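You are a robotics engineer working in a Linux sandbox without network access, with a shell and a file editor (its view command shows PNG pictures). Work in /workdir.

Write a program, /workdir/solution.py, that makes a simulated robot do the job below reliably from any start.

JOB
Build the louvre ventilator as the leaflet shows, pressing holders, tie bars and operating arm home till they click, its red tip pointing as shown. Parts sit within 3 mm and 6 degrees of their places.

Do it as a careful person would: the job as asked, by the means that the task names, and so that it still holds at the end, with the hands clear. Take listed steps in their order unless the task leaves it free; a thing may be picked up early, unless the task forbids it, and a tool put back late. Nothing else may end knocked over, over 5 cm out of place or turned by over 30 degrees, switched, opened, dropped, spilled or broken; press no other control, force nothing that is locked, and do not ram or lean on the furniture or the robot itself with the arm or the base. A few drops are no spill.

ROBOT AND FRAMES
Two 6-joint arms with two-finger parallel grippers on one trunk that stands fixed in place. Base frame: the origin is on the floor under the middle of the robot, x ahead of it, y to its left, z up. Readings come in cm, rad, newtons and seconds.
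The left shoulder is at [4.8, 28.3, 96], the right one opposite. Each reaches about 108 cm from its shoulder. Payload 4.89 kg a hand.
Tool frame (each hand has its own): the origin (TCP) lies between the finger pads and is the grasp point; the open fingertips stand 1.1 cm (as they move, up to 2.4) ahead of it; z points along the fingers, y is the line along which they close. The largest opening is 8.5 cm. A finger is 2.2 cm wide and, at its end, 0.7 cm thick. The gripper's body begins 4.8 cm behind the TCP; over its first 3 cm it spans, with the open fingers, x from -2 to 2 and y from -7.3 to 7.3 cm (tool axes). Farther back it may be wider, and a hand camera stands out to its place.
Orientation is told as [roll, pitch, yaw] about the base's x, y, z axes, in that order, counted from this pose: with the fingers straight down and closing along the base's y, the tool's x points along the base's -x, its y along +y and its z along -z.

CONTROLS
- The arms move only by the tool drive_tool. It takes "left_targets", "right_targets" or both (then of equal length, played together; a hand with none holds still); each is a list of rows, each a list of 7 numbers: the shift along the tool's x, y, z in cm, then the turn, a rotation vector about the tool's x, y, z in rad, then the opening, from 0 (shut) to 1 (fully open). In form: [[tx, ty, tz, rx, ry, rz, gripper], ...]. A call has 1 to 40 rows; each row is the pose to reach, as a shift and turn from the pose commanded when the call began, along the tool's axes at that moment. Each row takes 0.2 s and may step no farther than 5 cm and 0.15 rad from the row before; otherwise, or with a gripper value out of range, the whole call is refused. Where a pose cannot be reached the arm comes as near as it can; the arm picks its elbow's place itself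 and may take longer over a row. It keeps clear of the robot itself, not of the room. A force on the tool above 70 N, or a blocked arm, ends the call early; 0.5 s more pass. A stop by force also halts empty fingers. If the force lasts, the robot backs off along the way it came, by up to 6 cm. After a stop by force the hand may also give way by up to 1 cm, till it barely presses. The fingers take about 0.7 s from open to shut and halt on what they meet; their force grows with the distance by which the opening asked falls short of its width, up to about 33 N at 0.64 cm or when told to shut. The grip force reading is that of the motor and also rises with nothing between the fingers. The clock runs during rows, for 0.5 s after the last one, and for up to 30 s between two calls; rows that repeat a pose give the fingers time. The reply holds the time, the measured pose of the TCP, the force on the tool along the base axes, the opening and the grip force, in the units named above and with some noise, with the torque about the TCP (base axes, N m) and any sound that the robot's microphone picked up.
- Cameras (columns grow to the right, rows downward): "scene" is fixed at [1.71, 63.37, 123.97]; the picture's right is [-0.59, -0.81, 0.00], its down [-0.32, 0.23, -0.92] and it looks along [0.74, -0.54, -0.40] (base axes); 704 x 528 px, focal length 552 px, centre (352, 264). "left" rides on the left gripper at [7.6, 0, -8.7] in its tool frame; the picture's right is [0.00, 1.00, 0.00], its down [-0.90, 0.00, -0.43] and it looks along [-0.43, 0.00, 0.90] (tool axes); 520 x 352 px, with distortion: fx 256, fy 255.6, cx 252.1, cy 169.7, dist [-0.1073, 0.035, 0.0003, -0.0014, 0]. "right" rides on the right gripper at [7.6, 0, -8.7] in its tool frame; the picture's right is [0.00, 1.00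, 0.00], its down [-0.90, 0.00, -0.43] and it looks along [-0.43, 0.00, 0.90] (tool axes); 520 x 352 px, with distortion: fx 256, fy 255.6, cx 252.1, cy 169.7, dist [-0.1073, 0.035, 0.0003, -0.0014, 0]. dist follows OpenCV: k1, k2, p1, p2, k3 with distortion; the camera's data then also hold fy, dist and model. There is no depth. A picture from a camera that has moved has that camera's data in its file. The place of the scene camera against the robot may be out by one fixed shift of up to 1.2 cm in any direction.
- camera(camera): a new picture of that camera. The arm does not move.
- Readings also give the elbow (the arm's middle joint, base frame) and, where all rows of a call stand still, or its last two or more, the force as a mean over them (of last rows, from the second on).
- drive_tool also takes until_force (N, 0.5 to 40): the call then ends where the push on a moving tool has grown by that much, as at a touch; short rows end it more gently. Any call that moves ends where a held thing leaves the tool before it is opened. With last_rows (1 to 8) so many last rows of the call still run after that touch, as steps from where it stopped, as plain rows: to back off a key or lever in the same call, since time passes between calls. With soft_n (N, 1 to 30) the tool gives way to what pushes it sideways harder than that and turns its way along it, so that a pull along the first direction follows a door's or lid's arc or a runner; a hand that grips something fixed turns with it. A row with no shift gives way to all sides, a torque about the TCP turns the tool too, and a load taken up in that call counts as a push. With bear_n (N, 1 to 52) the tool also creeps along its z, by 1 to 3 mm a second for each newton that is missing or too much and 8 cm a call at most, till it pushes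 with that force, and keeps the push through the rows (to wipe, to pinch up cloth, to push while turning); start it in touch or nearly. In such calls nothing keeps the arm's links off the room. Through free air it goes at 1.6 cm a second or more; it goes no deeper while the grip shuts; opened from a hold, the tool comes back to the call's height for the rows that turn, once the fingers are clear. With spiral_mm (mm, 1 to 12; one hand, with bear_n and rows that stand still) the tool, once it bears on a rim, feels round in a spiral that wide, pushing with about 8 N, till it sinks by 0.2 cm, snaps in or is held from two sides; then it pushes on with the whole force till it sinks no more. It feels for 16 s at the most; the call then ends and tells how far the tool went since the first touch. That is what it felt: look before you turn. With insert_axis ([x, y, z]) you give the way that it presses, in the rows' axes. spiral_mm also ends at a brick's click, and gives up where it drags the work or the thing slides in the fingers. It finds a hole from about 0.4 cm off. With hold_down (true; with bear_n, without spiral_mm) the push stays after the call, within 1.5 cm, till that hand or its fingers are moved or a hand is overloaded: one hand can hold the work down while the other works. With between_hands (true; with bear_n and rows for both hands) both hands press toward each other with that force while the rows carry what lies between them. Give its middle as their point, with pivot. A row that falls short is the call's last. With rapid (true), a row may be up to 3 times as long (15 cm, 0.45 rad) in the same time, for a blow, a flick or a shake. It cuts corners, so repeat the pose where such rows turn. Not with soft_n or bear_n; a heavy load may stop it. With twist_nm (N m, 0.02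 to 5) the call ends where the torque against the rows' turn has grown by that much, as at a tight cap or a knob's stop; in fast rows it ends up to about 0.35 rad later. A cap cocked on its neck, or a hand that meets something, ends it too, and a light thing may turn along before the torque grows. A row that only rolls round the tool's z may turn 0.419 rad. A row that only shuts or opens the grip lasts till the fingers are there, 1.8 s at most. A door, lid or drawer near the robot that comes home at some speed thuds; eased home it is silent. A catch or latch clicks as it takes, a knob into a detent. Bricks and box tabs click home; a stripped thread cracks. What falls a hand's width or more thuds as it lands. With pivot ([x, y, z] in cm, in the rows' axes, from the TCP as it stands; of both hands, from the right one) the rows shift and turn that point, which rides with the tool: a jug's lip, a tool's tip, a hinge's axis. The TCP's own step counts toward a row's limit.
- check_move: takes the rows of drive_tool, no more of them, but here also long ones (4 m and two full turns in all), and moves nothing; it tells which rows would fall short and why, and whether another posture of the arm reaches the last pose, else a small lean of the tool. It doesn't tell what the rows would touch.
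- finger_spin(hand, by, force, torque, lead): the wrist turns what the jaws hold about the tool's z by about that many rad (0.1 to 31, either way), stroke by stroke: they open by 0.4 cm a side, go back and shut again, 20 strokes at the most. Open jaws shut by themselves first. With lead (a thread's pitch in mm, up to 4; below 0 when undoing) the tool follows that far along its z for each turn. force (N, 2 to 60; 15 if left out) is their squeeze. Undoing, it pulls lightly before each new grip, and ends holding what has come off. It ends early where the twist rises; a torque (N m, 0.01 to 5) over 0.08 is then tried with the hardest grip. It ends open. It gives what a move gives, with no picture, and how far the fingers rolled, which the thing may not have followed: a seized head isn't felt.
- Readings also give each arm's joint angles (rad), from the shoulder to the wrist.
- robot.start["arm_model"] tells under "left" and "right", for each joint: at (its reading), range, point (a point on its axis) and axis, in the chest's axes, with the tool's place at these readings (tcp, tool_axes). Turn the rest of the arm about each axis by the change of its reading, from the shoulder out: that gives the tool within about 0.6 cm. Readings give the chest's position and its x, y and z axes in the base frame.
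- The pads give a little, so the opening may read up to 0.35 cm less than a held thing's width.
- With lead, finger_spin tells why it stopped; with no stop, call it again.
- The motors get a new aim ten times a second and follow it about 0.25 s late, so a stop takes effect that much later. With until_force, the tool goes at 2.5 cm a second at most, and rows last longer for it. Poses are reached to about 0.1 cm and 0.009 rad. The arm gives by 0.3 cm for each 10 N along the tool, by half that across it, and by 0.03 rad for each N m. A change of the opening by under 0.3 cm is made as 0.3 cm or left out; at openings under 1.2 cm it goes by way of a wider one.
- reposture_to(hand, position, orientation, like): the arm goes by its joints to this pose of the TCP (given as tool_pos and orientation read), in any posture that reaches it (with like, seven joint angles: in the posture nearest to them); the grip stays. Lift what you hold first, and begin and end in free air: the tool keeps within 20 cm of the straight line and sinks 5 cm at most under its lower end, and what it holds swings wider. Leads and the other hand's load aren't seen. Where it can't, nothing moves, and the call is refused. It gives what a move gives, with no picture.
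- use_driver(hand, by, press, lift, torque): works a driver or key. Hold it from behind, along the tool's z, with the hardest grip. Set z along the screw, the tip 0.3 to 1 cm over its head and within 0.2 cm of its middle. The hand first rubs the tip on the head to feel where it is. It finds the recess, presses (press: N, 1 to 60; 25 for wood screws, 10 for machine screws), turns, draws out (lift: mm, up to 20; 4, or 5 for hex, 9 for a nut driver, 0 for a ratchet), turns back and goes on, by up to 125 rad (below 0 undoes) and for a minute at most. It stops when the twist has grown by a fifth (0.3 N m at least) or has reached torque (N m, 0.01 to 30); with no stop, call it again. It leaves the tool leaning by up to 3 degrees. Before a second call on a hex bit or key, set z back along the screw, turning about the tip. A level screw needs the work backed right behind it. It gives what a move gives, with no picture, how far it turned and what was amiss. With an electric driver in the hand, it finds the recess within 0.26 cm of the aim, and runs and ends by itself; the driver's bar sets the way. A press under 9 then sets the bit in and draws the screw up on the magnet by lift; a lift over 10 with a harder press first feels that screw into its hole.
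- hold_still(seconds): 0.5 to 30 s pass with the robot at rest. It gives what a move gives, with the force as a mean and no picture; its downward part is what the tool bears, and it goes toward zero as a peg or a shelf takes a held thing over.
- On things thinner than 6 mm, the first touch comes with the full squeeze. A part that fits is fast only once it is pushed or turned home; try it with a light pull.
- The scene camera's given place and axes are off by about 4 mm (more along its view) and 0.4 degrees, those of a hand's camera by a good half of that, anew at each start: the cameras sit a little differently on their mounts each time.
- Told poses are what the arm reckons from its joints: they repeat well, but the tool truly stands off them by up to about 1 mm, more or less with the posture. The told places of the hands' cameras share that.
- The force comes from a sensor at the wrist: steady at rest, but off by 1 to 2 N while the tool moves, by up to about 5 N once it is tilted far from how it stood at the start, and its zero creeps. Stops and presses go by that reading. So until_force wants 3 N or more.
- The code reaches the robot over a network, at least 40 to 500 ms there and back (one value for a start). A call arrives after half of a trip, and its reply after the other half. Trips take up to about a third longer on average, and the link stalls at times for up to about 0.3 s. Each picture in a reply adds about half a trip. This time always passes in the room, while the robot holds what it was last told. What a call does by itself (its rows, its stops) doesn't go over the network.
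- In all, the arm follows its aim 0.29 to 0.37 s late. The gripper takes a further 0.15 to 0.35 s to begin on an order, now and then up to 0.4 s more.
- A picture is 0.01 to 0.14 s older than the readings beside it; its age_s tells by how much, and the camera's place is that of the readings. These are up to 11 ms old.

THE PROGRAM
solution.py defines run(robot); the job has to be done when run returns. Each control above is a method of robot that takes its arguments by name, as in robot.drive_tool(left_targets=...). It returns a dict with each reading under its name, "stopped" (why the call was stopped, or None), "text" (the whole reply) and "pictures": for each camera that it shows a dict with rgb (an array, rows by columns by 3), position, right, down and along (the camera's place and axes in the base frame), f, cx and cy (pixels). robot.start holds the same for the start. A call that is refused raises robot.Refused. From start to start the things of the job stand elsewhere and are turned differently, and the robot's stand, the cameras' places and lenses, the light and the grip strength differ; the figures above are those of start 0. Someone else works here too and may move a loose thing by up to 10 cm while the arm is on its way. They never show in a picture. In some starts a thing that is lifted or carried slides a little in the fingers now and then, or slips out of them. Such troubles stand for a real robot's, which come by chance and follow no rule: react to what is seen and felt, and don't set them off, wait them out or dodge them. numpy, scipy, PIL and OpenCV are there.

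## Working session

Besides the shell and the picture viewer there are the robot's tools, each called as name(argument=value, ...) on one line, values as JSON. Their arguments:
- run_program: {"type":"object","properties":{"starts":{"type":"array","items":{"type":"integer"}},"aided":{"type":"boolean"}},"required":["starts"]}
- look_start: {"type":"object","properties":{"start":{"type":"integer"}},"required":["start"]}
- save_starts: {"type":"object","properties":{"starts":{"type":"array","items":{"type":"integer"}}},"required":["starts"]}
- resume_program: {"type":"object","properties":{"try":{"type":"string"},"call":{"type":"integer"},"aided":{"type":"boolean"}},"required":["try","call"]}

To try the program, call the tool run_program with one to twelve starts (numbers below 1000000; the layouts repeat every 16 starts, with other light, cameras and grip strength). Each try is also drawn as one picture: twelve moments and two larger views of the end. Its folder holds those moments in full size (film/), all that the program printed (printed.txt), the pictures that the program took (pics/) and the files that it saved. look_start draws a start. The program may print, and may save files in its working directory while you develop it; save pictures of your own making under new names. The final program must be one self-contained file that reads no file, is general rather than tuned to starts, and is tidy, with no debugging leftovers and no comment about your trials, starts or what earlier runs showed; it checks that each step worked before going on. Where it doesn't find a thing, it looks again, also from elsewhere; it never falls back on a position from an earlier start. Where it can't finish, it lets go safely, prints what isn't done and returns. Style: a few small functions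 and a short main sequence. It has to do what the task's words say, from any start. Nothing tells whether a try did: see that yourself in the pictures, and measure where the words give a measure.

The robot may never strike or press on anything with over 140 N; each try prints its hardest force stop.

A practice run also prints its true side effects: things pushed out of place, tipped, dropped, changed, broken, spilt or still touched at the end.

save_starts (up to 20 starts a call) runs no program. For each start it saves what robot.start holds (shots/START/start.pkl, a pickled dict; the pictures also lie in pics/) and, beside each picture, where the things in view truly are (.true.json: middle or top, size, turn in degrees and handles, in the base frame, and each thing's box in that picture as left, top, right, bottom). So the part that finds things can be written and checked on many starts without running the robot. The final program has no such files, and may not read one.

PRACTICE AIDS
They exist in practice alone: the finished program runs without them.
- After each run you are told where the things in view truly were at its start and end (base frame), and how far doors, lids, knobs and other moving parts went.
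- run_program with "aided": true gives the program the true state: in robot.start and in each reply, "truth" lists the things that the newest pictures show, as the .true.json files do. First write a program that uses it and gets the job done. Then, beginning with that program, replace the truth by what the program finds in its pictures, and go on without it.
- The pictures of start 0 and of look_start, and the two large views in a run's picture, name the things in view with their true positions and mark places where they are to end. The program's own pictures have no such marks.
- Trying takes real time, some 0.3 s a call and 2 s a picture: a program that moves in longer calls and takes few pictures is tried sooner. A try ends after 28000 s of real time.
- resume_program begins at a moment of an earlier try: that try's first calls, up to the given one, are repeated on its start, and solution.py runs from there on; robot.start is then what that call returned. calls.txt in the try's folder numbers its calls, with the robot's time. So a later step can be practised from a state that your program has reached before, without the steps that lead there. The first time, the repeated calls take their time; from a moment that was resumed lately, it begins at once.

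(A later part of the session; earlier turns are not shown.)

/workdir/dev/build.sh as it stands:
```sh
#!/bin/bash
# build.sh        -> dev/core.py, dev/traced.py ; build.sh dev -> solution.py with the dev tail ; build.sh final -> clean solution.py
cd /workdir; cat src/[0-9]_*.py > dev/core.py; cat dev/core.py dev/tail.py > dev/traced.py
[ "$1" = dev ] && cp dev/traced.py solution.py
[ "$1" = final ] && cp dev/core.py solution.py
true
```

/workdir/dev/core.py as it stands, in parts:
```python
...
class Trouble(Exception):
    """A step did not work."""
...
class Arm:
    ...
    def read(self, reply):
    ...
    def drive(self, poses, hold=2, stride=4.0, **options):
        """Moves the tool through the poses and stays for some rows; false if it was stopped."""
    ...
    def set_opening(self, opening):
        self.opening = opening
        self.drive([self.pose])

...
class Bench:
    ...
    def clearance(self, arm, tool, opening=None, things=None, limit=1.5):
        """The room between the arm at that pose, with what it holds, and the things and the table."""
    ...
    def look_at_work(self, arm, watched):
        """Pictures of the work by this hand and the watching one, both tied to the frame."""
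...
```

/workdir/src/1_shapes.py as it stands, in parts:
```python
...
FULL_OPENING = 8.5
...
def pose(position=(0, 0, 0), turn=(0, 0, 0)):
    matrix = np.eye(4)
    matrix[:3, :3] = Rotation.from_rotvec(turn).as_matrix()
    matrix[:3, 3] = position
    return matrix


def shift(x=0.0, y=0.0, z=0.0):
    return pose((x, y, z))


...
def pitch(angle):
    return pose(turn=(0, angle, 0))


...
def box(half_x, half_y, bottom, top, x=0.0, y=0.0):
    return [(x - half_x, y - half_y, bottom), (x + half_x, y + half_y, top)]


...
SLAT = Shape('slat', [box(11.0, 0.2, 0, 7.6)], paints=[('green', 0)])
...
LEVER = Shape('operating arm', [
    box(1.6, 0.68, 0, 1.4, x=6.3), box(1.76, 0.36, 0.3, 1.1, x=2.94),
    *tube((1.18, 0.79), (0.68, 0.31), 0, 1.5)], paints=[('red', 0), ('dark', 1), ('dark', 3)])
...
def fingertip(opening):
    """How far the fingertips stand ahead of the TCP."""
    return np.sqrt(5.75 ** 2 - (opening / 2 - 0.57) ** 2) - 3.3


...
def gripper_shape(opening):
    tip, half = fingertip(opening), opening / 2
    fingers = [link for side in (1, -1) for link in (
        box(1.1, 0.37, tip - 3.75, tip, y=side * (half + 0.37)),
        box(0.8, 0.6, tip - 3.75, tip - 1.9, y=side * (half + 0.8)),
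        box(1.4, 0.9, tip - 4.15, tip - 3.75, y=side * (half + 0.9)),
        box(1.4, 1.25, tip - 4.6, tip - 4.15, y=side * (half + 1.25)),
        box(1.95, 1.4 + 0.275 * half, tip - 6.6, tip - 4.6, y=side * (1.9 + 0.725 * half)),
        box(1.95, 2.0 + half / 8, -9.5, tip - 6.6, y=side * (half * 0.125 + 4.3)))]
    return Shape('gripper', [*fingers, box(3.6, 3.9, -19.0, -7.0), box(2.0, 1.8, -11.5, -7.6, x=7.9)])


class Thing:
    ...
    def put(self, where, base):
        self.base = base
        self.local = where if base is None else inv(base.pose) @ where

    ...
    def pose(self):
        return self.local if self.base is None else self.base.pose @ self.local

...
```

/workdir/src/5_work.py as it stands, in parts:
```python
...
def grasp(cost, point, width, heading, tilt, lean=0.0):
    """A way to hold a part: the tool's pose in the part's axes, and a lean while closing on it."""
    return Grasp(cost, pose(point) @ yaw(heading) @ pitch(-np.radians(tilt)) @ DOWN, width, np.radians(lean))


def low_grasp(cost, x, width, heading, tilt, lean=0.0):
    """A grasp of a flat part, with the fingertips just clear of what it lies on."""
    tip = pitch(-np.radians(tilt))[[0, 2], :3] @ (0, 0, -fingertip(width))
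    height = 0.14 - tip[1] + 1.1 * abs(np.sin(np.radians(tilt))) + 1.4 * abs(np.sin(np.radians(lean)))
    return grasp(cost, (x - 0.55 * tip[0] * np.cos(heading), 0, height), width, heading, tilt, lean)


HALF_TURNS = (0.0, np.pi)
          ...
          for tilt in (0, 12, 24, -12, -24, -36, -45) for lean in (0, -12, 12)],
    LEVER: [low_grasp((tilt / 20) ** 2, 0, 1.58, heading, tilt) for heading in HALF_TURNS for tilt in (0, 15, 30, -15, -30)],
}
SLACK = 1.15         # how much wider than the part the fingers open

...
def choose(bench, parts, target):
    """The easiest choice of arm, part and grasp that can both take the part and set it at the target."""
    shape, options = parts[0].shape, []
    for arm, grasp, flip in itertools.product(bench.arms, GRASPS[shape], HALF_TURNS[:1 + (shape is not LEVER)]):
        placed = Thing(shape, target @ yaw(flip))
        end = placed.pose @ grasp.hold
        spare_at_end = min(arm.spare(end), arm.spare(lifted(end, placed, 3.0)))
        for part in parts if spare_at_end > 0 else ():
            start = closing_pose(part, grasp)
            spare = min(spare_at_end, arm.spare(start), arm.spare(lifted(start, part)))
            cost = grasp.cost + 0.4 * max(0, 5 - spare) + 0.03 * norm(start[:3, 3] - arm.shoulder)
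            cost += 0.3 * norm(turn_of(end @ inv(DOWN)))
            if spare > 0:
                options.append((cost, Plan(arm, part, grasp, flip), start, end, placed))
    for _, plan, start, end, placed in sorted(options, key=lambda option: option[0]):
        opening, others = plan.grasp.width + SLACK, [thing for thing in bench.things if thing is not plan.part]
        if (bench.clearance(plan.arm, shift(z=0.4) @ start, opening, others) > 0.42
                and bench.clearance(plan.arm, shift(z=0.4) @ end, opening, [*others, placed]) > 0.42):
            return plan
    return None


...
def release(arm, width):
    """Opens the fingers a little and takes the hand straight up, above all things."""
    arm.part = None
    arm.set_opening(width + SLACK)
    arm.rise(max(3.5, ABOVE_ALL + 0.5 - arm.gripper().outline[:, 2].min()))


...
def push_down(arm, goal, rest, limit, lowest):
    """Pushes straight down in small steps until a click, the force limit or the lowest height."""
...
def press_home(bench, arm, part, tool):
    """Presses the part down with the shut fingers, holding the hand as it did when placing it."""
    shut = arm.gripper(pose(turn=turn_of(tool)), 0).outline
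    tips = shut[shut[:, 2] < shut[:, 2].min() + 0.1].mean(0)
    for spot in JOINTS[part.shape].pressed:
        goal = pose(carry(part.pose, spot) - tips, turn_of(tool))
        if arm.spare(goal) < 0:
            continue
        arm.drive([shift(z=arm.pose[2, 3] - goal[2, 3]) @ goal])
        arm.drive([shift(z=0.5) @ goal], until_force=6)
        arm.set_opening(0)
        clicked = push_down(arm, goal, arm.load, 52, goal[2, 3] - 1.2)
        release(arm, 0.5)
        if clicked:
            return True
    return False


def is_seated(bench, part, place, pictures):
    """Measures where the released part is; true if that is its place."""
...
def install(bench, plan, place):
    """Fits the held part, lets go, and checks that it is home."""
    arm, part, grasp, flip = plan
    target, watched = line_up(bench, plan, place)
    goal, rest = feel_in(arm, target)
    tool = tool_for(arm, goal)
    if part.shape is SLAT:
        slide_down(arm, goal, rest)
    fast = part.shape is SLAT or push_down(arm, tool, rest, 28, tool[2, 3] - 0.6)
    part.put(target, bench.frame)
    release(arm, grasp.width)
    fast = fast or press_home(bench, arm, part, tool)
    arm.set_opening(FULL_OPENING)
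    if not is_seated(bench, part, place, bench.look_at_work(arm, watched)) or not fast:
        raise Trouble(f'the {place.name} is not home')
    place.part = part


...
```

View /workdir/runs/009_start0/film.png

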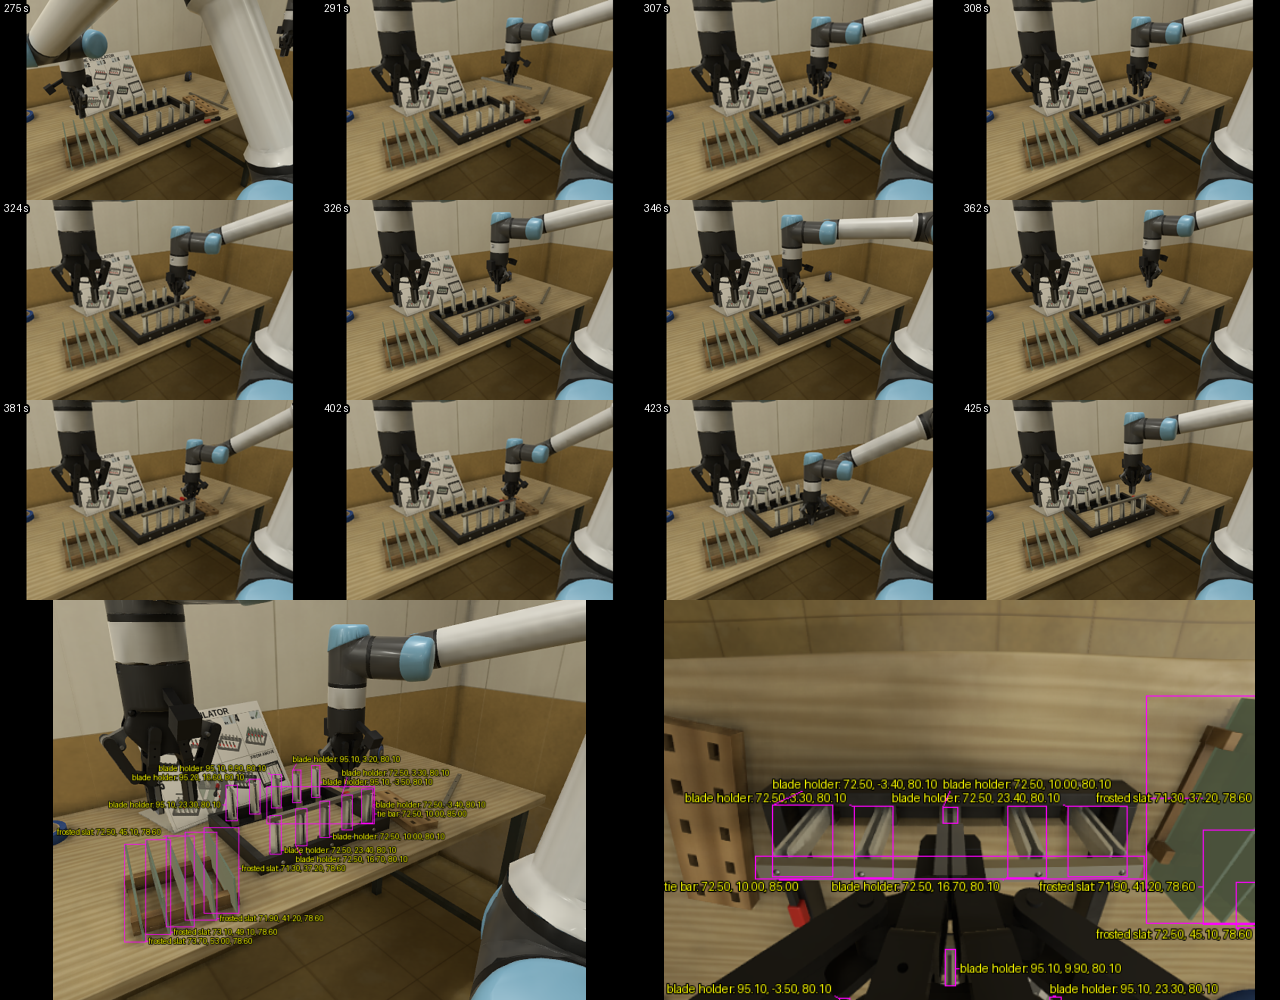

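```bash
cd /workdir; python3 - <<'E'
p='src/1_shapes.py'; s=open(p).read()
s=s.replace("        box(1.95, 1.4 + 0.275 * half, tip - 6.6, tip - 4.6, y=side * (1.9 + 0.725 * half)),\n",
"        box(1.95, 1.3 + 0.15 * half, tip - 5.6, tip - 4.6, y=side * (1.8 + 0.85 * half)),\n"
"        box(1.95, 1.85 + 0.14 * half, tip - 6.6, tip - 5.6, y=side * (2.35 + 0.59 * half)),\n")
open(p,'w').write(s)
p='src/5_work.py'; s=open(p).read()
s=s.replace("""def low_grasp(cost, x, width, heading, tilt, lean=0.0):
    \"\"\"A grasp of a flat part, with the fingertips just clear of what it lies on.\"\"\"
    tip = pitch(-np.radians(tilt))[[0, 2], :3] @ (0, 0, -fingertip(width))
    height = 0.14 - tip[1]""","""def low_grasp(cost, x, width, heading, tilt, lean=0.0, above=0.14):
    \"\"\"A grasp of a flat part, with the fingertips so far above what it lies on.\"\"\"
    tip = pitch(-np.radians(tilt))[[0, 2], :3] @ (0, 0, -fingertip(width))
    height = above - tip[1]""")
s=s.replace("LEVER: [low_grasp((tilt / 20) ** 2, 0, 1.58, heading, tilt) for heading in HALF_TURNS for tilt in (0, 15, 30, -15, -30)],",
"LEVER: [low_grasp((tilt / 10) ** 2, 0, 1.58, heading, tilt, above=0.55) for heading in HALF_TURNS for tilt in (0, 12, -12)],")
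s=s.replace("SLACK = 1.15         # how much wider than the part the fingers open","SLACK = 1.15         # how much wider than the part the fingers open to take it\nEASE = 0.7           # and to let it go")
s=s.replace("""        opening, others = plan.grasp.width + SLACK, [thing for thing in bench.things if thing is not plan.part]
        if (bench.clearance(plan.arm, shift(z=0.4) @ start, opening, others) > 0.42
                and bench.clearance(plan.arm, shift(z=0.4) @ end, opening, [*others, placed]) > 0.42):""",
"""        width, others = plan.grasp.width, [thing for thing in bench.things if thing is not plan.part]
        if (bench.clearance(plan.arm, shift(z=0.4) @ start, width + SLACK, others) > 0.42
                and bench.clearance(plan.arm, shift(z=0.6 * (shape is LEVER)) @ end, width + EASE, others) > 0.1):""")
s=s.replace("arm.set_opening(width + SLACK)\n    arm.rise","arm.set_opening(width + EASE)\n    arm.rise")
s=s.replace("""    fast = part.shape is SLAT or push_down(arm, tool, rest, 28, tool[2, 3] - 0.6)
    part.put(target, bench.frame)
    release(arm, grasp.width)
    fast = fast or press_home(bench, arm, part, tool)
    arm.set_opening(FULL_OPENING)
    if not is_seated(bench, part, place, bench.look_at_work(arm, watched)) or not fast:
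        raise Trouble(f'the {place.name} is not home')
    place.part = part
""","""    fast = part.shape is SLAT or part.shape is not LEVER and push_down(arm, tool, rest, 28, tool[2, 3] - 0.6)
    part.put(target, bench.frame)
    release(arm, grasp.width)
    for _ in range(3):
        arm.set_opening(FULL_OPENING)
        if is_seated(bench, part, place, bench.look_at_work(arm, watched)) and fast:
            place.part = part
            return
        fast = press_home(bench, arm, part, tool) or fast
    raise Trouble(f'the {place.name} is not home')
""")
s=s.replace("""        arm.drive([shift(z=arm.pose[2, 3] - goal[2, 3]) @ goal])
        arm.drive([shift(z=0.5) @ goal], until_force=6)""","""        arm.opening = 1.3
        arm.drive([shift(z=arm.pose[2, 3] - goal[2, 3]) @ goal], hold=6)
        arm.drive([shift(z=0.5) @ goal], until_force=6)""")
open(p,'w').write(s)
E
dev/build.sh dev; cd dev; python3 mock.py 9 1 3 6 7 13 15
```

```text
9 [77.0, 0.08] l28 r36 r28 r28 r28 r28 r28 r28 r28 r28 l0 l0 l0 l10 l20 r-24x4 r12x-4L-12 r0 2s
1 [76.95, 5.02] l28 l28 r28 r28 r28 r28 r28 r28 r28 r28 l0 l0 l0 l0 l10 r24x4 r12x-4 r0 2s
3 [82.02, -5.04] r44 r36 r28 r28 r28 r28 r28 r28 r28 r28 l0 l10 l20 l20 l-40 r-36x-4 r0x3 r0 1s
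6 [82.01, 14.99] l28 l28 l28 l28 l36 l36 r28 r28 r28 r28 l0 l0 l0 l0 l10 NONE r24x4 l0 1s
7 [82.05, -0.04] l44 r36 r36 r28 r28 r28 r28 r28 r28 r28 l0 l0 l10 l20 l20 r-45x-4L-12 r0x3 r0 2s
13 [76.99, 5.04] l28 l28 r28 r28 r28 r28 r28 r28 r28 r28 l0 l0 l0 l0 l10 r24x4 r0x-3 r0 2s
15 [86.98, 9.99] l28 l36 l36 r44 r36 r28 r28 r28 r28 r36 l0 l0 l10 l20 l20 NONE r0x3 r0 1s
```

run_program(starts=[1], aided=true)

```text
start 1: the program ran to its end; ended at 252 s after 127 calls; force stops 0; side effects: vent clip1 is still touched; picture: runs/013_start1/film.png
truly, at the start (base frame, cm): frosted slat middle [75.6, 48.1, 78.6], turned -80.0 degrees; frosted slat middle [76.3, 44.2, 78.6], turned -80.0 degrees; frosted slat middle [77.1, 40.2, 78.6], turned -80.0 degrees; frosted slat middle [77.8, 36.3, 78.6], turned -80.0 degrees; frosted slat middle [78.5, 32.4, 78.6], turned -80.0 degrees; blade holder middle [70.9, -19.2, 80.0], turned -93.0 degrees; blade holder middle [70.7, -23.8, 80.0], turned -93.0 degrees; blade holder middle [75.9, -19.4, 80.0], turned -93.0 degrees; blade holder middle [75.7, -24.0, 80.0], turned -93.0 degrees; blade holder middle [80.9, -19.7, 80.0], turned -93.0 degrees; blade holder middle [80.7, -24.3, 80.0], turned -93.0 degrees; blade holder middle [85.9, -19.9, 80.0], turned -93.0 degrees; blade holder middle [85.7, -24.5, 80.0], turned -93.0 degrees; blade holder middle [90.9, -20.2, 80.0], turned -93.0 degrees; blade holder middle [90.7, -24.8, 80.0], turned -93.0 degrees; tie bar middle [97.5, -31.3, 74.5], turned 0.0 degrees
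truly, at the end (base frame, cm): frosted slat middle [75.6, 48.1, 78.6], turned -80.0 degrees; frosted slat middle [76.3, 44.2, 78.6], turned -80.0 degrees; frosted slat middle [77.1, 40.2, 78.6], turned -80.0 degrees; frosted slat middle [77.8, 36.3, 78.6], turned -80.0 degrees; frosted slat middle [78.5, 32.4, 78.6], turned -80.0 degrees; blade holder middle [50.4, 52.0, 102.8], turned -90.0 degrees; blade holder middle [70.7, -23.8, 80.0], turned -93.0 degrees; blade holder middle [75.9, -19.4, 80.0], turned -93.0 degrees; blade holder middle [75.7, -24.0, 80.0], turned -93.0 degrees; blade holder middle [80.9, -19.7, 80.0], turned -93.0 degrees; blade holder middle [80.7, -24.3, 80.0], turned -93.0 degrees; blade holder middle [85.9, -19.9, 80.0], turned -93.0 degrees; blade holder middle [85.7, -24.5, 80.0], turned -93.0 degrees; blade holder middle [90.9, -20.2, 80.0], turned -93.0 degrees; blade holder middle [90.7, -24.8, 80.0], turned -93.0 degrees; tie bar middle [97.5, -31.3, 74.5], turned 0.0 degrees
Stopped: the holder does not go in. Not done: holder 1, holder 2, holder 3, holder 4, holder 5, holder 6, holder 7, holder 8, holder 9, holder 10, slat 1, slat 2, slat 3, slat 4, slat 5, far tie bar, near tie bar, operating arm
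calls 127 t 252 real 209 cpu 11
```

```bash
cd /workdir/runs/013_start1; cut -c1-190 trace.txt | grep -v "drive" | head -60; grep -n "line_up" trace.txt | head -2
```

```text
[18]    fit frame pics 8/8 n 6837 sup 0.48 weak 0.45 at [76.88  5.09 74.    0.    0.    0.08] d [-0.07  0.44  0.    0.    0.    0.08]
[18]    fit frame pics 8/8 n 6865 sup 0.41 weak 0.39 at [76.88 -1.61 74.    0.    0.    0.11] d [-0.07  0.04  0.    0.    0.    0.11]
[18]    fit frame pics 8/8 n 6847 sup 0.37 weak 0.32 at [  76.89   11.78   74.     -0.     -0.   -179.92] d [-0.06  0.13  0.    0.    0.    0.87]
[18]    fit frame pics 8/8 n 6774 sup 0.38 weak 0.37 at [76.9  -8.3  74.    0.    0.    0.19] d [-0.05 -0.    0.    0.    0.    0.19]
[18]    fit frame pics 8/8 n 5680 sup 0.21 weak 0.19 at [72.08  2.53 74.    0.    0.   89.6 ] d [ 0.03 -0.02  0.    0.    0.    0.66]
[18]    fit frame pics 8/8 n 6405 sup 0.32 weak 0.27 at [  76.89   18.45   74.     -0.     -0.   -179.94] d [-0.06  0.5   0.    0.    0.    0.84]
[18]  locate frame True [76.88  5.09 74.    0.    0.    0.08] 2.3s
[29]    fit frame pics 1/1 n 972 sup 0.65 weak 0.60 at [76.91  4.68 74.14 -0.18  0.1   0.06] d [ 0.03 -0.41  0.14 -0.18  0.1  -0.01]
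[29]    fit frame pics 1/1 n 1067 sup 0.64 weak 0.59 at [76.66  4.98 74.14  0.01  0.18  0.13] d [-0.21 -0.11  0.14  0.01  0.18  0.05]
[29]    fit frame pics 1/1 n 986 sup 0.70 weak 0.66 at [76.98  4.72 74.21 -0.12  0.02  0.2 ] d [ 0.1  -0.37  0.21 -0.12  0.02  0.12]
[29]    fit frame pics 1/1 n 1017 sup 0.69 weak 0.67 at [77.22  4.87 74.24 -0.09 -0.22  0.11] d [ 0.35 -0.22  0.24 -0.09 -0.22  0.03]
[29]    fit frame pics 1/1 n 979 sup 0.61 weak 0.60 at [76.87  4.74 74.14 -0.18  0.17 -0.07] d [-0.01 -0.36  0.14 -0.18  0.17 -0.15]
[29]  calibrate True 0.5s
[40]    fit frame pics 1/1 n 965 sup 0.67 weak 0.62 at [76.92  5.16 73.68  0.21  0.12  0.1 ] d [-0.05  0.13 -0.32  0.21  0.12 -0.14]
[40]    fit frame pics 1/1 n 1039 sup 0.72 weak 0.67 at [76.85  5.1  73.75  0.21  0.1   0.13] d [-0.11  0.07 -0.25  0.21  0.1  -0.11]
[40]    fit frame pics 1/1 n 973 sup 0.71 weak 0.68 at [76.91  5.16 73.77  0.27 -0.11  0.1 ] d [-0.06  0.13 -0.23  0.27 -0.11 -0.14]
[40]    fit frame pics 1/1 n 1053 sup 0.66 weak 0.61 at [77.04  5.06 73.7   0.05 -0.09  0.18] d [ 0.08  0.03 -0.3   0.05 -0.09 -0.06]
[40]    fit frame pics 1/1 n 988 sup 0.64 weak 0.63 at [77.12  5.15 73.74  0.14 -0.03  0.14] d [ 0.15  0.11 -0.26  0.14 -0.02 -0.1 ]
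[40]  calibrate True 0.4s
[40]    fit block pics 6/8 n 6761 sup 0.50 weak 0.49 at [ 80.7  -21.91  74.     0.     0.   177.22] d [ 0.25  0.04  0.    0.    0.   -1.24]
[40]    fit block pics 6/8 n 6620 sup 0.42 weak 0.40 at [ 85.68 -22.19  74.     0.     0.   177.  ] d [0.33 0.11 0.   0.   0.   1.02]
[40]    fit block pics 6/8 n 6703 sup 0.44 weak 0.41 at [ 75.71 -21.68  74.     0.     0.   177.13] d [ 0.16 -0.08  0.    0.    0.   -1.33]
[40]    fit block pics 6/8 n 6050 sup 0.40 weak 0.38 at [ 70.71 -21.43  74.     0.     0.   177.19] d [ 0.06  0.17  0.    0.    0.   -1.27]
[40]    fit block pics 6/8 n 5221 sup 0.35 weak 0.33 at [ 65.72 -21.18  74.     0.     0.    -2.87] d [ 0.32  0.42  0.    0.    0.   -2.87]
[40]    fit block pics 6/8 n 6121 sup 0.36 weak 0.35 at [ 90.72 -22.5   74.     0.     0.   176.59] d [0.12 0.15 0.   0.   0.   0.61]
[40]  locate block True [ 80.7  -21.91  74.     0.     0.   177.22] 2.7s
[40]    fit rack pics 6/8 n 1857 sup 0.59 weak 0.56 at [76.91 40.31 74.    0.    0.   10.46] d [ 0.31 -0.04  0.    0.    0.   -1.02]
[40]    fit rack pics 6/8 n 1632 sup 0.41 weak 0.21 at [73.99 39.76 74.    0.    0.   10.43] d [ 0.54  0.11  0.    0.    0.   -1.05]
[40]    fit rack pics 6/8 n 1867 sup 0.59 weak 0.55 at [76.91 40.31 74.    0.    0.   10.45] d [-2.14 -0.39  0.    0.    0.   -1.04]
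[40]    fit rack pics 6/8 n 1921 sup 0.45 weak 0.42 at [77.65 36.36 74.    0.    0.   10.45] d [-0.   -0.14  0.    0.    0.    1.26]
[40]    fit rack pics 6/8 n 1806 sup 0.43 weak 0.38 at [77.64 36.37 74.    0.    0.   10.42] d [ 2.79  0.57  0.    0.    0.   -1.06]
[40]    fit rack pics 6/8 n 1987 sup 0.45 weak 0.42 at [77.64 36.36 74.    0.    0.   10.45] d [-2.11 -0.49  0.    0.    0.   -1.03]
[40]  locate rack True [76.91 40.31 74.    0.    0.   10.46] 1.3s
[40]    fit operating arm pics 3/8 n 463 sup 0.57 weak 0.57 at [ 58.9  -27.86  74.     0.     0.    65.57] d [-0.2   0.04  0.    0.    0.   -2.  ]
[40]    fit operating arm pics 3/8 n 317 sup 0.40 weak 0.37 at [112.03  14.95  74.     0.     0.   -16.97] d [0.08 0.15 0.   0.   0.   1.24]
[40]    fit operating arm pics 3/8 n 435 sup 0.18 weak 0.16 at [ 54.56 -24.31  74.     0.     0.    10.78] d [ 0.71  0.09  0.    0.    0.   -1.15]
[40]  locate operating arm True [ 58.9  -27.86  74.     0.     0.    65.57] 1.0s
[40]    fit tie bar pics 5/8 n 580 sup 0.73 weak 0.72 at [ 86.88 -39.34  74.     0.     0.   167.64] d [ 0.13  0.11  0.    0.    0.   -0.24]
[40]    fit tie bar pics 6/8 n 718 sup 0.68 weak 0.64 at [ 97.46 -31.21  74.     0.     0.     0.09] d [-0.14 -0.16  0.    0.    0.    0.09]
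[40]    fit tie bar pics 5/8 n 600 sup 0.56 weak 0.47 at [ 80.35 -37.91  74.     0.     0.   167.69] d [-0.8   0.14  0.    0.    0.   -0.19]
[40]    fit tie bar pics 5/8 n 587 sup 0.58 weak 0.48 at [ 80.35 -37.91  74.     0.     0.   167.69] d [ 1.3  -0.21  0.    0.    0.   -0.19]
[40]    fit tie bar pics 6/8 n 694 sup 0.51 weak 0.43 at [ 90.76 -31.22  74.     0.     0.     0.08] d [-0.19 -0.17  0.    0.    0.    0.08]
[40]    fit tie bar pics 6/8 n 654 sup 0.52 weak 0.44 at [ 90.76 -31.22  74.     0.     0.     0.07] d [ 2.26 -0.17  0.    0.    0.    0.07]
[40]  locate tie bar True [ 86.88 -39.34  74.     0.     0.   167.64] 0.7s
[40]    fit tie bar pics 6/8 n 718 sup 0.68 weak 0.64 at [ 97.46 -31.21  74.     0.     0.     0.09] d [-0.14 -0.16  0.    0.    0.    0.09]
[40]    fit tie bar pics 6/8 n 694 sup 0.51 weak 0.43 at [ 90.76 -31.22  74.     0.     0.     0.08] d [-0.19 -0.17  0.    0.    0.    0.08]
[40]    fit tie bar pics 6/8 n 654 sup 0.52 weak 0.44 at [ 90.76 -31.22  74.     0.     0.     0.07] d [ 2.26 -0.17  0.    0.    0.    0.07]
[40]    fit tie bar pics 8/8 n 641 sup 0.30 weak 0.26 at [66.65  6.21 74.    0.    0.   89.74] d [-0.85 -0.19  0.    0.    0.    1.6 ]
[40]    fit tie bar pics 8/8 n 717 sup 0.30 weak 0.30 at [86.91  3.14 74.    0.    0.   87.2 ] d [ 0.51 -1.16  0.    0.    0.    1.16]
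[40]    fit tie bar pics 8/8 n 470 sup 0.30 weak 0.29 at [ 92.69 -16.88  74.     0.     0.    87.57] d [-0.36 -0.18  0.    0.    0.   -0.56]
[40]  locate tie bar True [ 97.46 -31.21  74.     0.     0.     0.09] 0.7s
[40] choose ('left', array([ 70.83, -19.13,  74.5 ,   0.  ,   0.  , 177.22]), 'hold', array([  0.  ,   0.  ,   8.9 ,  43.55,  -0.  , 174.65]), 3.1) 0.0s
[43]    fit block pics 1/1 n 1215 sup 0.54 weak 0.45 at [ 80.74 -21.96  74.     0.     0.   177.3 ] d [ 0.03 -0.05  0.    0.    0.    0.08]
[43]    fit holder pics 1/1 n 174 sup 0.68 weak 0.42 at [ 70.82 -19.19  74.5    0.     0.   177.27] d [-0.04 -0.    0.    0.    0.   -0.03]
[48]  take  0.2s
[50]    fit frame pics 1/1 n 406 sup 0.68 weak 0.67 at [77.04  4.9  74.    0.    0.    0.34] d [ 0.09 -0.14  0.    0.    0.    0.29]
[51]  watcher True 0.1s
[53]    fit frame pics 1/1 n 334 sup 0.61 weak 0.53 at [77.08  4.92 74.    0.    0.    0.26] d [ 0.04  0.01  0.    0.    0.   -0.07]
[54]    fit frame pics 1/1 n 605 sup 0.68 weak 0.66 at [76.94  4.99 74.05  0.01  0.03  0.13] d [-0.14  0.07  0.05  0.01  0.03 -0.13]
[54]    fit holder pics 2/2 n 223 sup 0.65 weak 0.44 at [  88.49   18.43   77.64    0.83    0.09 -179.76] d [ 0.17  0.06 -0.04  0.06 -0.7   0.01]
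94:[54]  line_up  0.3s
```

```bash
cd /workdir/runs/013_start1; sed -n '73,125p' trace.txt | sed 's/  */ /g' | cut -c1-190; ls pics | grep png | tr '\n' ' '
```

```text
[40] locate tie bar True [ 97.46 -31.21 74. 0. 0. 0.09] 0.7s
[40] choose ('left', array([ 70.83, -19.13, 74.5 , 0. , 0. , 177.22]), 'hold', array([ 0. , 0. , 8.9 , 43.55, -0. , 174.65]), 3.1) 0.0s
[41] drive r [ 51.92 -51.97 105.98 -0.11 -0.29 0.23] miss [-0.08 0.03 -0.02] F [-0.1 0.4 0. ] [-0.05 -0.01 0.01] w 8.52 
[42] drive l [ 70.91 -19.07 89.49 -0.54 -27.9 -2.61] miss [ 0.08 0.06 -0.16] F [ 0.2 1.1 -3.1] [-0.18 -0.19 -0.07] w 8.52 
[43] fit block pics 1/1 n 1215 sup 0.54 weak 0.45 at [ 80.74 -21.96 74. 0. 0. 177.3 ] d [ 0.03 -0.05 0. 0. 0. 0.08]
[43] fit holder pics 1/1 n 174 sup 0.68 weak 0.42 at [ 70.82 -19.19 74.5 0. 0. 177.27] d [-0.04 -0. 0. 0. 0. -0.03]
[44] drive l [ 70.85 -19.19 89.52 -0.54 -27.9 -2.61] miss [0.03 0. 0.03] F [ 0.4 1. -2.3] [-0.16 -0.11 -0.05] w 2.52 
[45] drive l [ 70.84 -19.16 83.9 -0.54 -27.9 -2.61] miss [0.02 0.03 0. ] F [ 0. 1. -1.7] [-0.14 -0.13 -0.05] w 2.52 
[46] drive l [ 70.84 -19.22 83.38 -0.93 -28.18 -2.86] miss [ 0.02 -0.03 -0.02] F [ 0.3 0.7 -2.3] [-0.11 -0.14 -0.04] w 2.52 
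[47] drive l [ 70.84 -19.22 83.38 -0.93 -28.29 -2.86] miss [0. 0. 0.] F [ 0.3 0.8 -2.1] [-0.11 -0.13 -0.04] w 1.36 
[48] drive l [ 70.85 -19.27 95.83 -0.93 -28.29 -2.86] miss [-0.01 -0.02 -0.03] F [-0.2 0.4 -2.9] [-0.09 -0.23 -0.04] w 1.36 
[48] take 0.2s
[49] drive l [ 88.44 18.37 95.83 -0.28 -28.13 -0.07] miss [ 0.13 -0.08 -0.05] F [ 0.1 0.4 -2.3] [-0.06 -0.16 -0.02] w 1.36 
[50] fit frame pics 1/1 n 406 sup 0.68 weak 0.67 at [77.04 4.9 74. 0. 0. 0.34] d [ 0.09 -0.14 0. 0. 0. 0.29]
[51] drive r [ 80.39 -0.83 99.89 22.01 -32.73 64.43] miss [ 0.16 -0.14 0.04] F [-0.7 -0.3 -0.2] [ 0.03 -0.12 -0.02] w 8.52 
[51] watcher True 0.1s
[52] drive l [ 88.37 18.37 86.56 0.06 -28.02 0.22] miss [ 0.04 0. -0.02] F [ 0.3 1.1 -2.3] [-0.16 -0.12 -0.07] w 1.36 
[53] fit frame pics 1/1 n 334 sup 0.61 weak 0.53 at [77.08 4.92 74. 0. 0. 0.26] d [ 0.04 0.01 0. 0. 0. -0.07]
[54] fit frame pics 1/1 n 605 sup 0.68 weak 0.66 at [76.94 4.99 74.05 0.01 0.03 0.13] d [-0.14 0.07 0.05 0.01 0.03 -0.13]
[54] fit holder pics 2/2 n 223 sup 0.65 weak 0.44 at [ 88.49 18.43 77.64 0.83 0.09 -179.76] d [ 0.17 0.06 -0.04 0.06 -0.7 0.01]
[54] measure_hold 0.18582182170535083 0.0s
[54] line_up 0.3s
[55] drive l [ 88.28 18.36 85.49 -0.13 -26.99 0.34] miss [-0.05 0.04 0.02] F [ 0.2 0.9 -1.8] [-0.13 -0.09 -0.06] w 1.36 
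[56] drive l [ 88.31 18.29 85.49 -0.13 -26.99 0.34] miss [-0.02 -0.03 0.02] F [ 0.5 1.1 -1.7] [-0.16 -0.04 -0.06] w 1.36 
[57] drive l [ 88.34 18.27 85.39 0.39 -27.39 0.1 ] miss [ 0.01 -0.05 -0.08] F [ 0.5 1. -2.1] [-0.16 -0.06 -0.06] w 1.36 
[58] drive l [ 88.33 18.4 85.51 -0.13 -26.99 0.34] miss [0. 0.08 0.04] F [ 0.6 0.8 -2.1] [-0.12 -0.07 -0.04] w 1.36 
[59] drive l [ 88.35 18.31 84.87 0.01 -27.5 0.27] miss [ 0.02 -0.01 -0. ] F [-0.2 0.5 -1.5] [-0.08 -0.12 -0.01] w 1.36 
[60] drive l [ 88.31 18.32 84.57 0.07 -27.39 0.28] miss [-0.02 0. 0.15] F [1.8 1.3 1.2] [-0.02 -0.31 -0.02] w 1.36 
[61] drive l [ 88.29 18.3 85.31 -0.1 -26.99 0.24] miss [-0.02 -0.02 -0.16] F [-0.3 0.2 -2.5] [-0.04 -0.19 -0.02] w 1.36 
[62] drive l [ 88.48 18.33 85.5 0.07 -27.62 0.28] miss [0.05 0.01 0.03] F [-0.5 1.4 -2.1] [-0.17 -0.2 -0.09] w 1.36 
[63] drive l [ 88.39 18.31 85.46 -0.16 -26.99 0.23] miss [-0.04 -0.01 -0.01] F [-0.2 0.9 -2.1] [-0.13 -0.17 -0.06] w 1.36 
[64] drive l [ 88.39 18.31 85.46 -0.16 -26.99 0.23] miss [-0.04 -0.01 -0.01] F [-0.1 1.2 -1.9] [-0.15 -0.13 -0.07] w 1.36 
[65] drive l [ 88.48 18.3 85.44 0.51 -27.39 0.12] miss [ 0.05 -0.02 -0.03] F [-0.4 0.5 -1.8] [-0.07 -0.17 -0.04] w 1.36 
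[66] drive l [ 88.4 18.35 84.91 -0.1 -26.99 0.24] miss [-0.03 0.03 0.04] F [ 0.1 0.9 -2.4] [-0.13 -0.16 -0.04] w 1.36 
[67] drive l [ 88.38 18.35 84.61 -0.04 -27.5 0.25] miss [-0.05 0.03 0.19] F [-1.1 -0.4 1.6] [ 0. -0.04 0.02] w 1.36 
[68] drive l [ 88.48 18.36 85.3 0.07 -27.5 0.28] miss [ 0.1 0.01 -0.21] F [ 0.2 0.9 -2.8] [-0.12 -0.17 -0.06] w 1.36 
[69] drive l [ 88.2 18.31 85.51 -0.16 -26.99 0.23] miss [-0.03 -0.01 0.04] F [-0.1 0.9 -2.1] [-0.13 -0.14 -0.07] w 1.36 
[70] drive l [ 88.19 18.31 85.51 0.07 -27.56 0.28] miss [-0.04 -0.01 0.04] F [-0.1 0.6 -2.1] [-0.08 -0.17 -0.03] w 1.36 
[71] drive l [ 88.31 18.28 84.86 -0.1 -27.22 0.24] miss [ 0.08 -0.04 -0.01] F [ 0.8 0.7 -0.4] [-0.11 -0.22 -0.04] w 1.36 
[72] drive l [ 88.22 18.35 84.56 0.01 -27.62 0.27] miss [-0.01 0.03 0.14] F [3.4 2.1 2.2] [-0.23 -0.36 -0.12] w 1.36 
[73] drive l [ 88.15 18.33 85.27 -0.16 -26.99 0.23] miss [-0.07 -0.02 -0.19] F [ 0. 1. -2.1] [-0.14 -0.15 -0.07] w 1.36 
[74] drive l [ 88.36 18.36 85.46 0.42 -26.87 0.21] miss [ 0.03 -0.06 -0.01] F [ 0.4 0.3 -2.4] [-0.04 -0.11 -0.01] w 1.36 
[75] drive l [ 88.33 18.48 85.48 0.07 -27.5 0.28] miss [0. 0.06 0.01] F [ 1.1 0.8 -2.1] [-0.13 0.01 -0.07] w 1.36 
[76] drive l [ 88.33 18.48 85.48 0.07 -27.5 0.28] miss [0. 0.06 0.01] F [ 0.9 0.7 -2. ] [-0.11 -0.02 -0.06] w 1.36 
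[77] drive l [ 88.34 18.38 85.47 -0.14 -26.99 0.28] miss [ 0.01 -0.04 -0. ] F [-0.1 0.1 -2.2] [-0.04 -0.15 0.01] w 1.36 
[78] drive l [ 88.33 18.38 84.9 -0.14 -26.99 0.28] miss [ 0. -0.04 0.03] F [-0.6 0.3 -0.9] [-0.05 -0.07 0. ] w 1.36 
[79] drive l [ 88.24 18.42 84.57 -0.19 -27.39 0.32] miss [-0.09 0. 0.15] F [-0.4 -0.7 2.5] [-0.22 0.02 -0.04] w 1.36 
[80] drive l [ 88.26 18.41 85.26 0.07 -27.5 0.28] miss [ 0.02 -0.01 -0.21] F [ 0.1 0.3 -1.8] [-0.07 -0.09 -0.02] w 1.36 
[81] drive l [ 88.4 18.24 85.48 -0.16 -26.99 0.23] miss [0.07 0.02 0.01] F [ 0.4 0.9 -2. ] [-0.14 -0.08 -0.06] w 1.36 
[82] drive l [ 88.31 18.2 85.47 0.45 -27.39 0.11] miss [-0.02 -0.02 -0. ] F [ 0.7 1.1 -1.9] [-0.16 -0.04 -0.07] w 1.36 
[83] drive l [ 88.3 18.25 84.97 0.18 -26.99 0.31] miss [-0.03 0.03 0.1 ] F [ 0.3 2.5 -0.3] [-0.06 -0.11 -0.05] w 1.36 
[84] drive l [ 88.3 18.31 84.53 -0.02 -27.22 0.37] miss [-0.03 0.09 0.11] F [-0.7 3.9 2.8] [ 0.17 0.01 -0.04] w 1.36 
[85] drive l [ 88.3 18.21 85.26 -0.43 -27.33 0.43] miss [ 0. -0.1 -0.17] F [-0.2 0.6 -1.6] [-0.1 -0.11 -0.04] w 1.36 
000_left.png 000_right.png 000_scene.png 005_left.png 007_left.png 010_left.png 012_left.png 015_right.png 017_right.png 020_right.png 022_right.png 025_left.png 027_left.png 030_left.png 032_left.png 036_left.png 041_right.png 043_right.png 046_right.png 048_right.png 051_right.png 056_left.png 065_left.png 069_left.png 070_right.png 
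```

```bash
cd /workdir/runs; sed 's/  */ /g' 006_start0/printed.txt | cut -c1-170 | head -50; sed -n '1,200p' 006_start0/solution.py | grep -n -A28 "def " | head -80
```

```text
0 spiral 5.1s [-0.01 0.05 -0.03] p [88.29 23.41 83.07] o [-0.002, -0.524, -0.005] F [-2.3 -0.8 4.5] M [ 0.14 -0.15 0.07] w 1.37 32.8 ['the left tool went since the first 
 relax p [88.29 23.41 83.07] o [-0.002, -0.524, -0.005] F [-2.2 -0.8 4.3] M [ 0.15 -0.13 0.07] w 1.37 32.6 []
 truth [([88.3, 23.4, 80.1], -90.0, 0)]
1 spiral 5.5s [ 0.2 0.03 -0.03] p [88.49 16.69 83.05] o [0.003, -0.524, 0.001] F [-5.7 -0.7 3.6] M [0.14 0.01 0.08] w 1.37 32.7 ['the left tool went since the first touch
 relax p [88.51 16.7 83.05] o [0.002, -0.522, 0.001] F [-4.9 -0.3 3.3] M [0.06 0.03 0.02] w 1.37 32.5 []
 truth [([88.5, 16.6, 80.1], -90.0, 1)]
2 spiral 6.6s [ 0.12 0.16 -0.03] p [88.46 10.12 83.12] o [-0.023, -0.525, 0.009] F [-3. -3.5 2.8] M [0.13 0.01 0.12] w 1.37 33.1 ['the right tool went since the first tou
 relax p [88.47 10.12 83.12] o [-0.023, -0.525, 0.009] F [-2.8 -3.2 2.4] M [0.13 0.02 0.12] w 1.37 33.1 []
 truth [([88.4, 10.0, 80.1], -90.0, 1)]
3 spiral 8.3s [ 0. -0.03 -0.04] p [88.24 3.23 83.03] o [0.0, -0.536, -0.004] F [-0.6 -1.3 3.3] M [ 0.14 -0.01 0.09] w 1.37 33.1 ['the right tool went since the first touc
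 relax p [88.24 3.23 83.03] o [0.0, -0.536, -0.004] F [-0.6 -1.4 3.4] M [ 0.15 -0.03 0.11] w 1.37 32.9 []
 truth [([88.4, 3.2, 80.1], -90.0, 0)]
4 spiral 4.8s [ 0.04 -0.01 -0.07] p [88.39 -3.45 83.1 ] o [-0.003, -0.529, -0.002] F [-1.9 -2.1 3.4] M [0.18 0. 0.12] w 1.37 32.8 ['the right tool went since the first to
 relax p [88.39 -3.45 83.1 ] o [-0.003, -0.529, -0.002] F [-0.4 -1.7 3.1] M [ 0.18 -0.03 0.11] w 1.37 33.2 []
 truth [([88.4, -3.5, 80.1], -90.0, 0)]
5 spiral 4.8s [ 0.03 -0.02 -0.02] p [65.79 23.34 83. ] o [0.002, -0.525, 0.0] F [ 0.1 -1.7 2. ] M [0.24 0.05 0.14] w 1.37 32.5 ['the right tool went since the first touch
 relax p [65.79 23.35 83. ] o [0.0, -0.525, 0.002] F [ 0.2 -1.9 0.8] M [ 0.24 -0.01 0.15] w 1.37 32.4 []
 truth [([65.8, 23.4, 80.1], -90.0, 0)]
6 spiral 4.4s [ 0.04 0.04 -0.02] p [65.79 16.7 83.07] o [-0.006, -0.533, 0.005] F [-1.4 -2.5 2.8] M [ 0.21 -0.09 0.12] w 1.37 33.5 ['the right tool went since the first t
 relax p [65.79 16.7 83.07] o [-0.006, -0.533, 0.005] F [-0.9 -1.9 1. ] M [ 0.21 -0.11 0.12] w 1.37 33.1 []
 truth [([65.7, 16.7, 80.1], -90.0, 0)]
7 spiral 6.4s [-0. 0.09 0.02] p [65.78 10.05 83.11] o [-0.014, -0.529, 0.002] F [-1.1 -1.5 1.9] M [ 0.23 -0.17 0.12] w 1.37 33.0 ['the right tool went since the first tou
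 relax p [65.79 10.05 83.11] o [-0.016, -0.527, 0.004] F [-0.9 -1.5 0.3] M [ 0.19 -0.2 0.12] w 1.37 32.7 []
 truth [([65.7, 10.0, 80.1], -90.0, 1)]
8 spiral 8.4s [-0.03 0.26 -0. ] p [65.68 3.52 83.07] o [-0.011, -0.527, 0.005] F [-0.3 -2.6 1.9] M [ 0.18 -0.16 0.11] w 1.37 33.0 ['the right tool went since the first to
 relax p [65.68 3.52 83.07] o [-0.012, -0.527, 0.005] F [-0.5 -1.9 0.6] M [ 0.18 -0.15 0.12] w 1.37 32.6 []
 truth [([65.6, 3.5, 80.1], -90.0, 1)]
9 spiral 9.3s [ 0.14 0.28 -0.01] p [65.88 -3.16 83.08] o [-0.03, -0.526, 0.019] F [-1.6 -1.4 2. ] M [ 0.17 -0.23 0.13] w 1.37 32.4 ['the right tool went since the first t
 relax p [65.88 -3.16 83.08] o [-0.03, -0.525, 0.017] F [-1.2 -1.7 1. ] M [ 0.18 -0.14 0.11] w 1.37 32.5 []
 truth [([65.8, -3.2, 80.1], -90.0, 2)]
3:def run(robot):
4-    L,R=Hand(robot,'left'),Hand(robot,'right')
5-    R.go([50,-50,105])
6-    pics={}
7-    yaw=-0.23
8-    B=np.array([74.883,-17.87,0])
9-    order=[(k,s) for k in range(-2,3) for s in (1,-1)]
10-    socks=[(1,b) for b in (2,1,0,-1,-2)]+[(-1,b) for b in (2,1,0,-1,-2)]
11-    for n,((k,s),(a,b)) in enumerate(zip(order,socks)):
12-        H=L if n<2 else R; th=np.radians(30)
13-        if n==2: L.go([L.p[0],L.p[1],100]); L.go([50,50,105],rpy())
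14-        G=B+rz(yaw)@[5*k,2.3*s,83.0]; Rg=tilted(yaw,th)
15-        H.go(G+[0,0,13],Rg,grip=2.4/8.5); H.go(G+[0,0,5],Rg)
16-        H.go(G,Rg,step=2)
17-        jaws(H,0); g=H.p-G
18-        shift(H,[0,0,13],4)
19-        Rp=tilted(0,th); S=np.array([77.03+11.3*a,9.96+6.7*b,83.1])+g*[1,0,1]
20-        H.go(S+[0,0,13],Rp); H.go(S+[0,0,2.0],Rp); H.go(S+[0,0,2.0],Rp); pics[f'above{n}']=H.shot(); t=H.r['t']
21-        if n in (1,3): shift(H,[0.25,0.1,0])
22-        H.drive([[0,0,0,0,0,0,0]]*3,bear_n=32,spiral_mm=4,insert_axis=(H.R.T@[0,0,-1]).tolist()); brief(H,f'{n} spiral {H.r["t"]-t:.1f}s {(H.p-S).round(2)}')
23-        H.go(H.p); brief(H,'  relax')
24-        jaws(H,3); shift(H,[0,0,13],4); tr(robot,'blade holder',S)
25-    R.go([50,-50,105],rpy())
26-    for i,(t,d,y) in enumerate([([78,11,80],28,0),([76,11,80],25,1.2),([76,11,80],25,-1.2),([72.5,45,80],22,-0.14),([72.5,45,80],22,1.3),([72.5,45,80],22,-1.5)]):
27-        p,Rm=L.view(t,d,rz(y)@rpy()); L.go(p,Rm); pics[f'v{i}']=L.shot()
28-    L.go([70,40,100],rpy())
29-    pickle.dump(pics,open('x.pkl','wb'))
```

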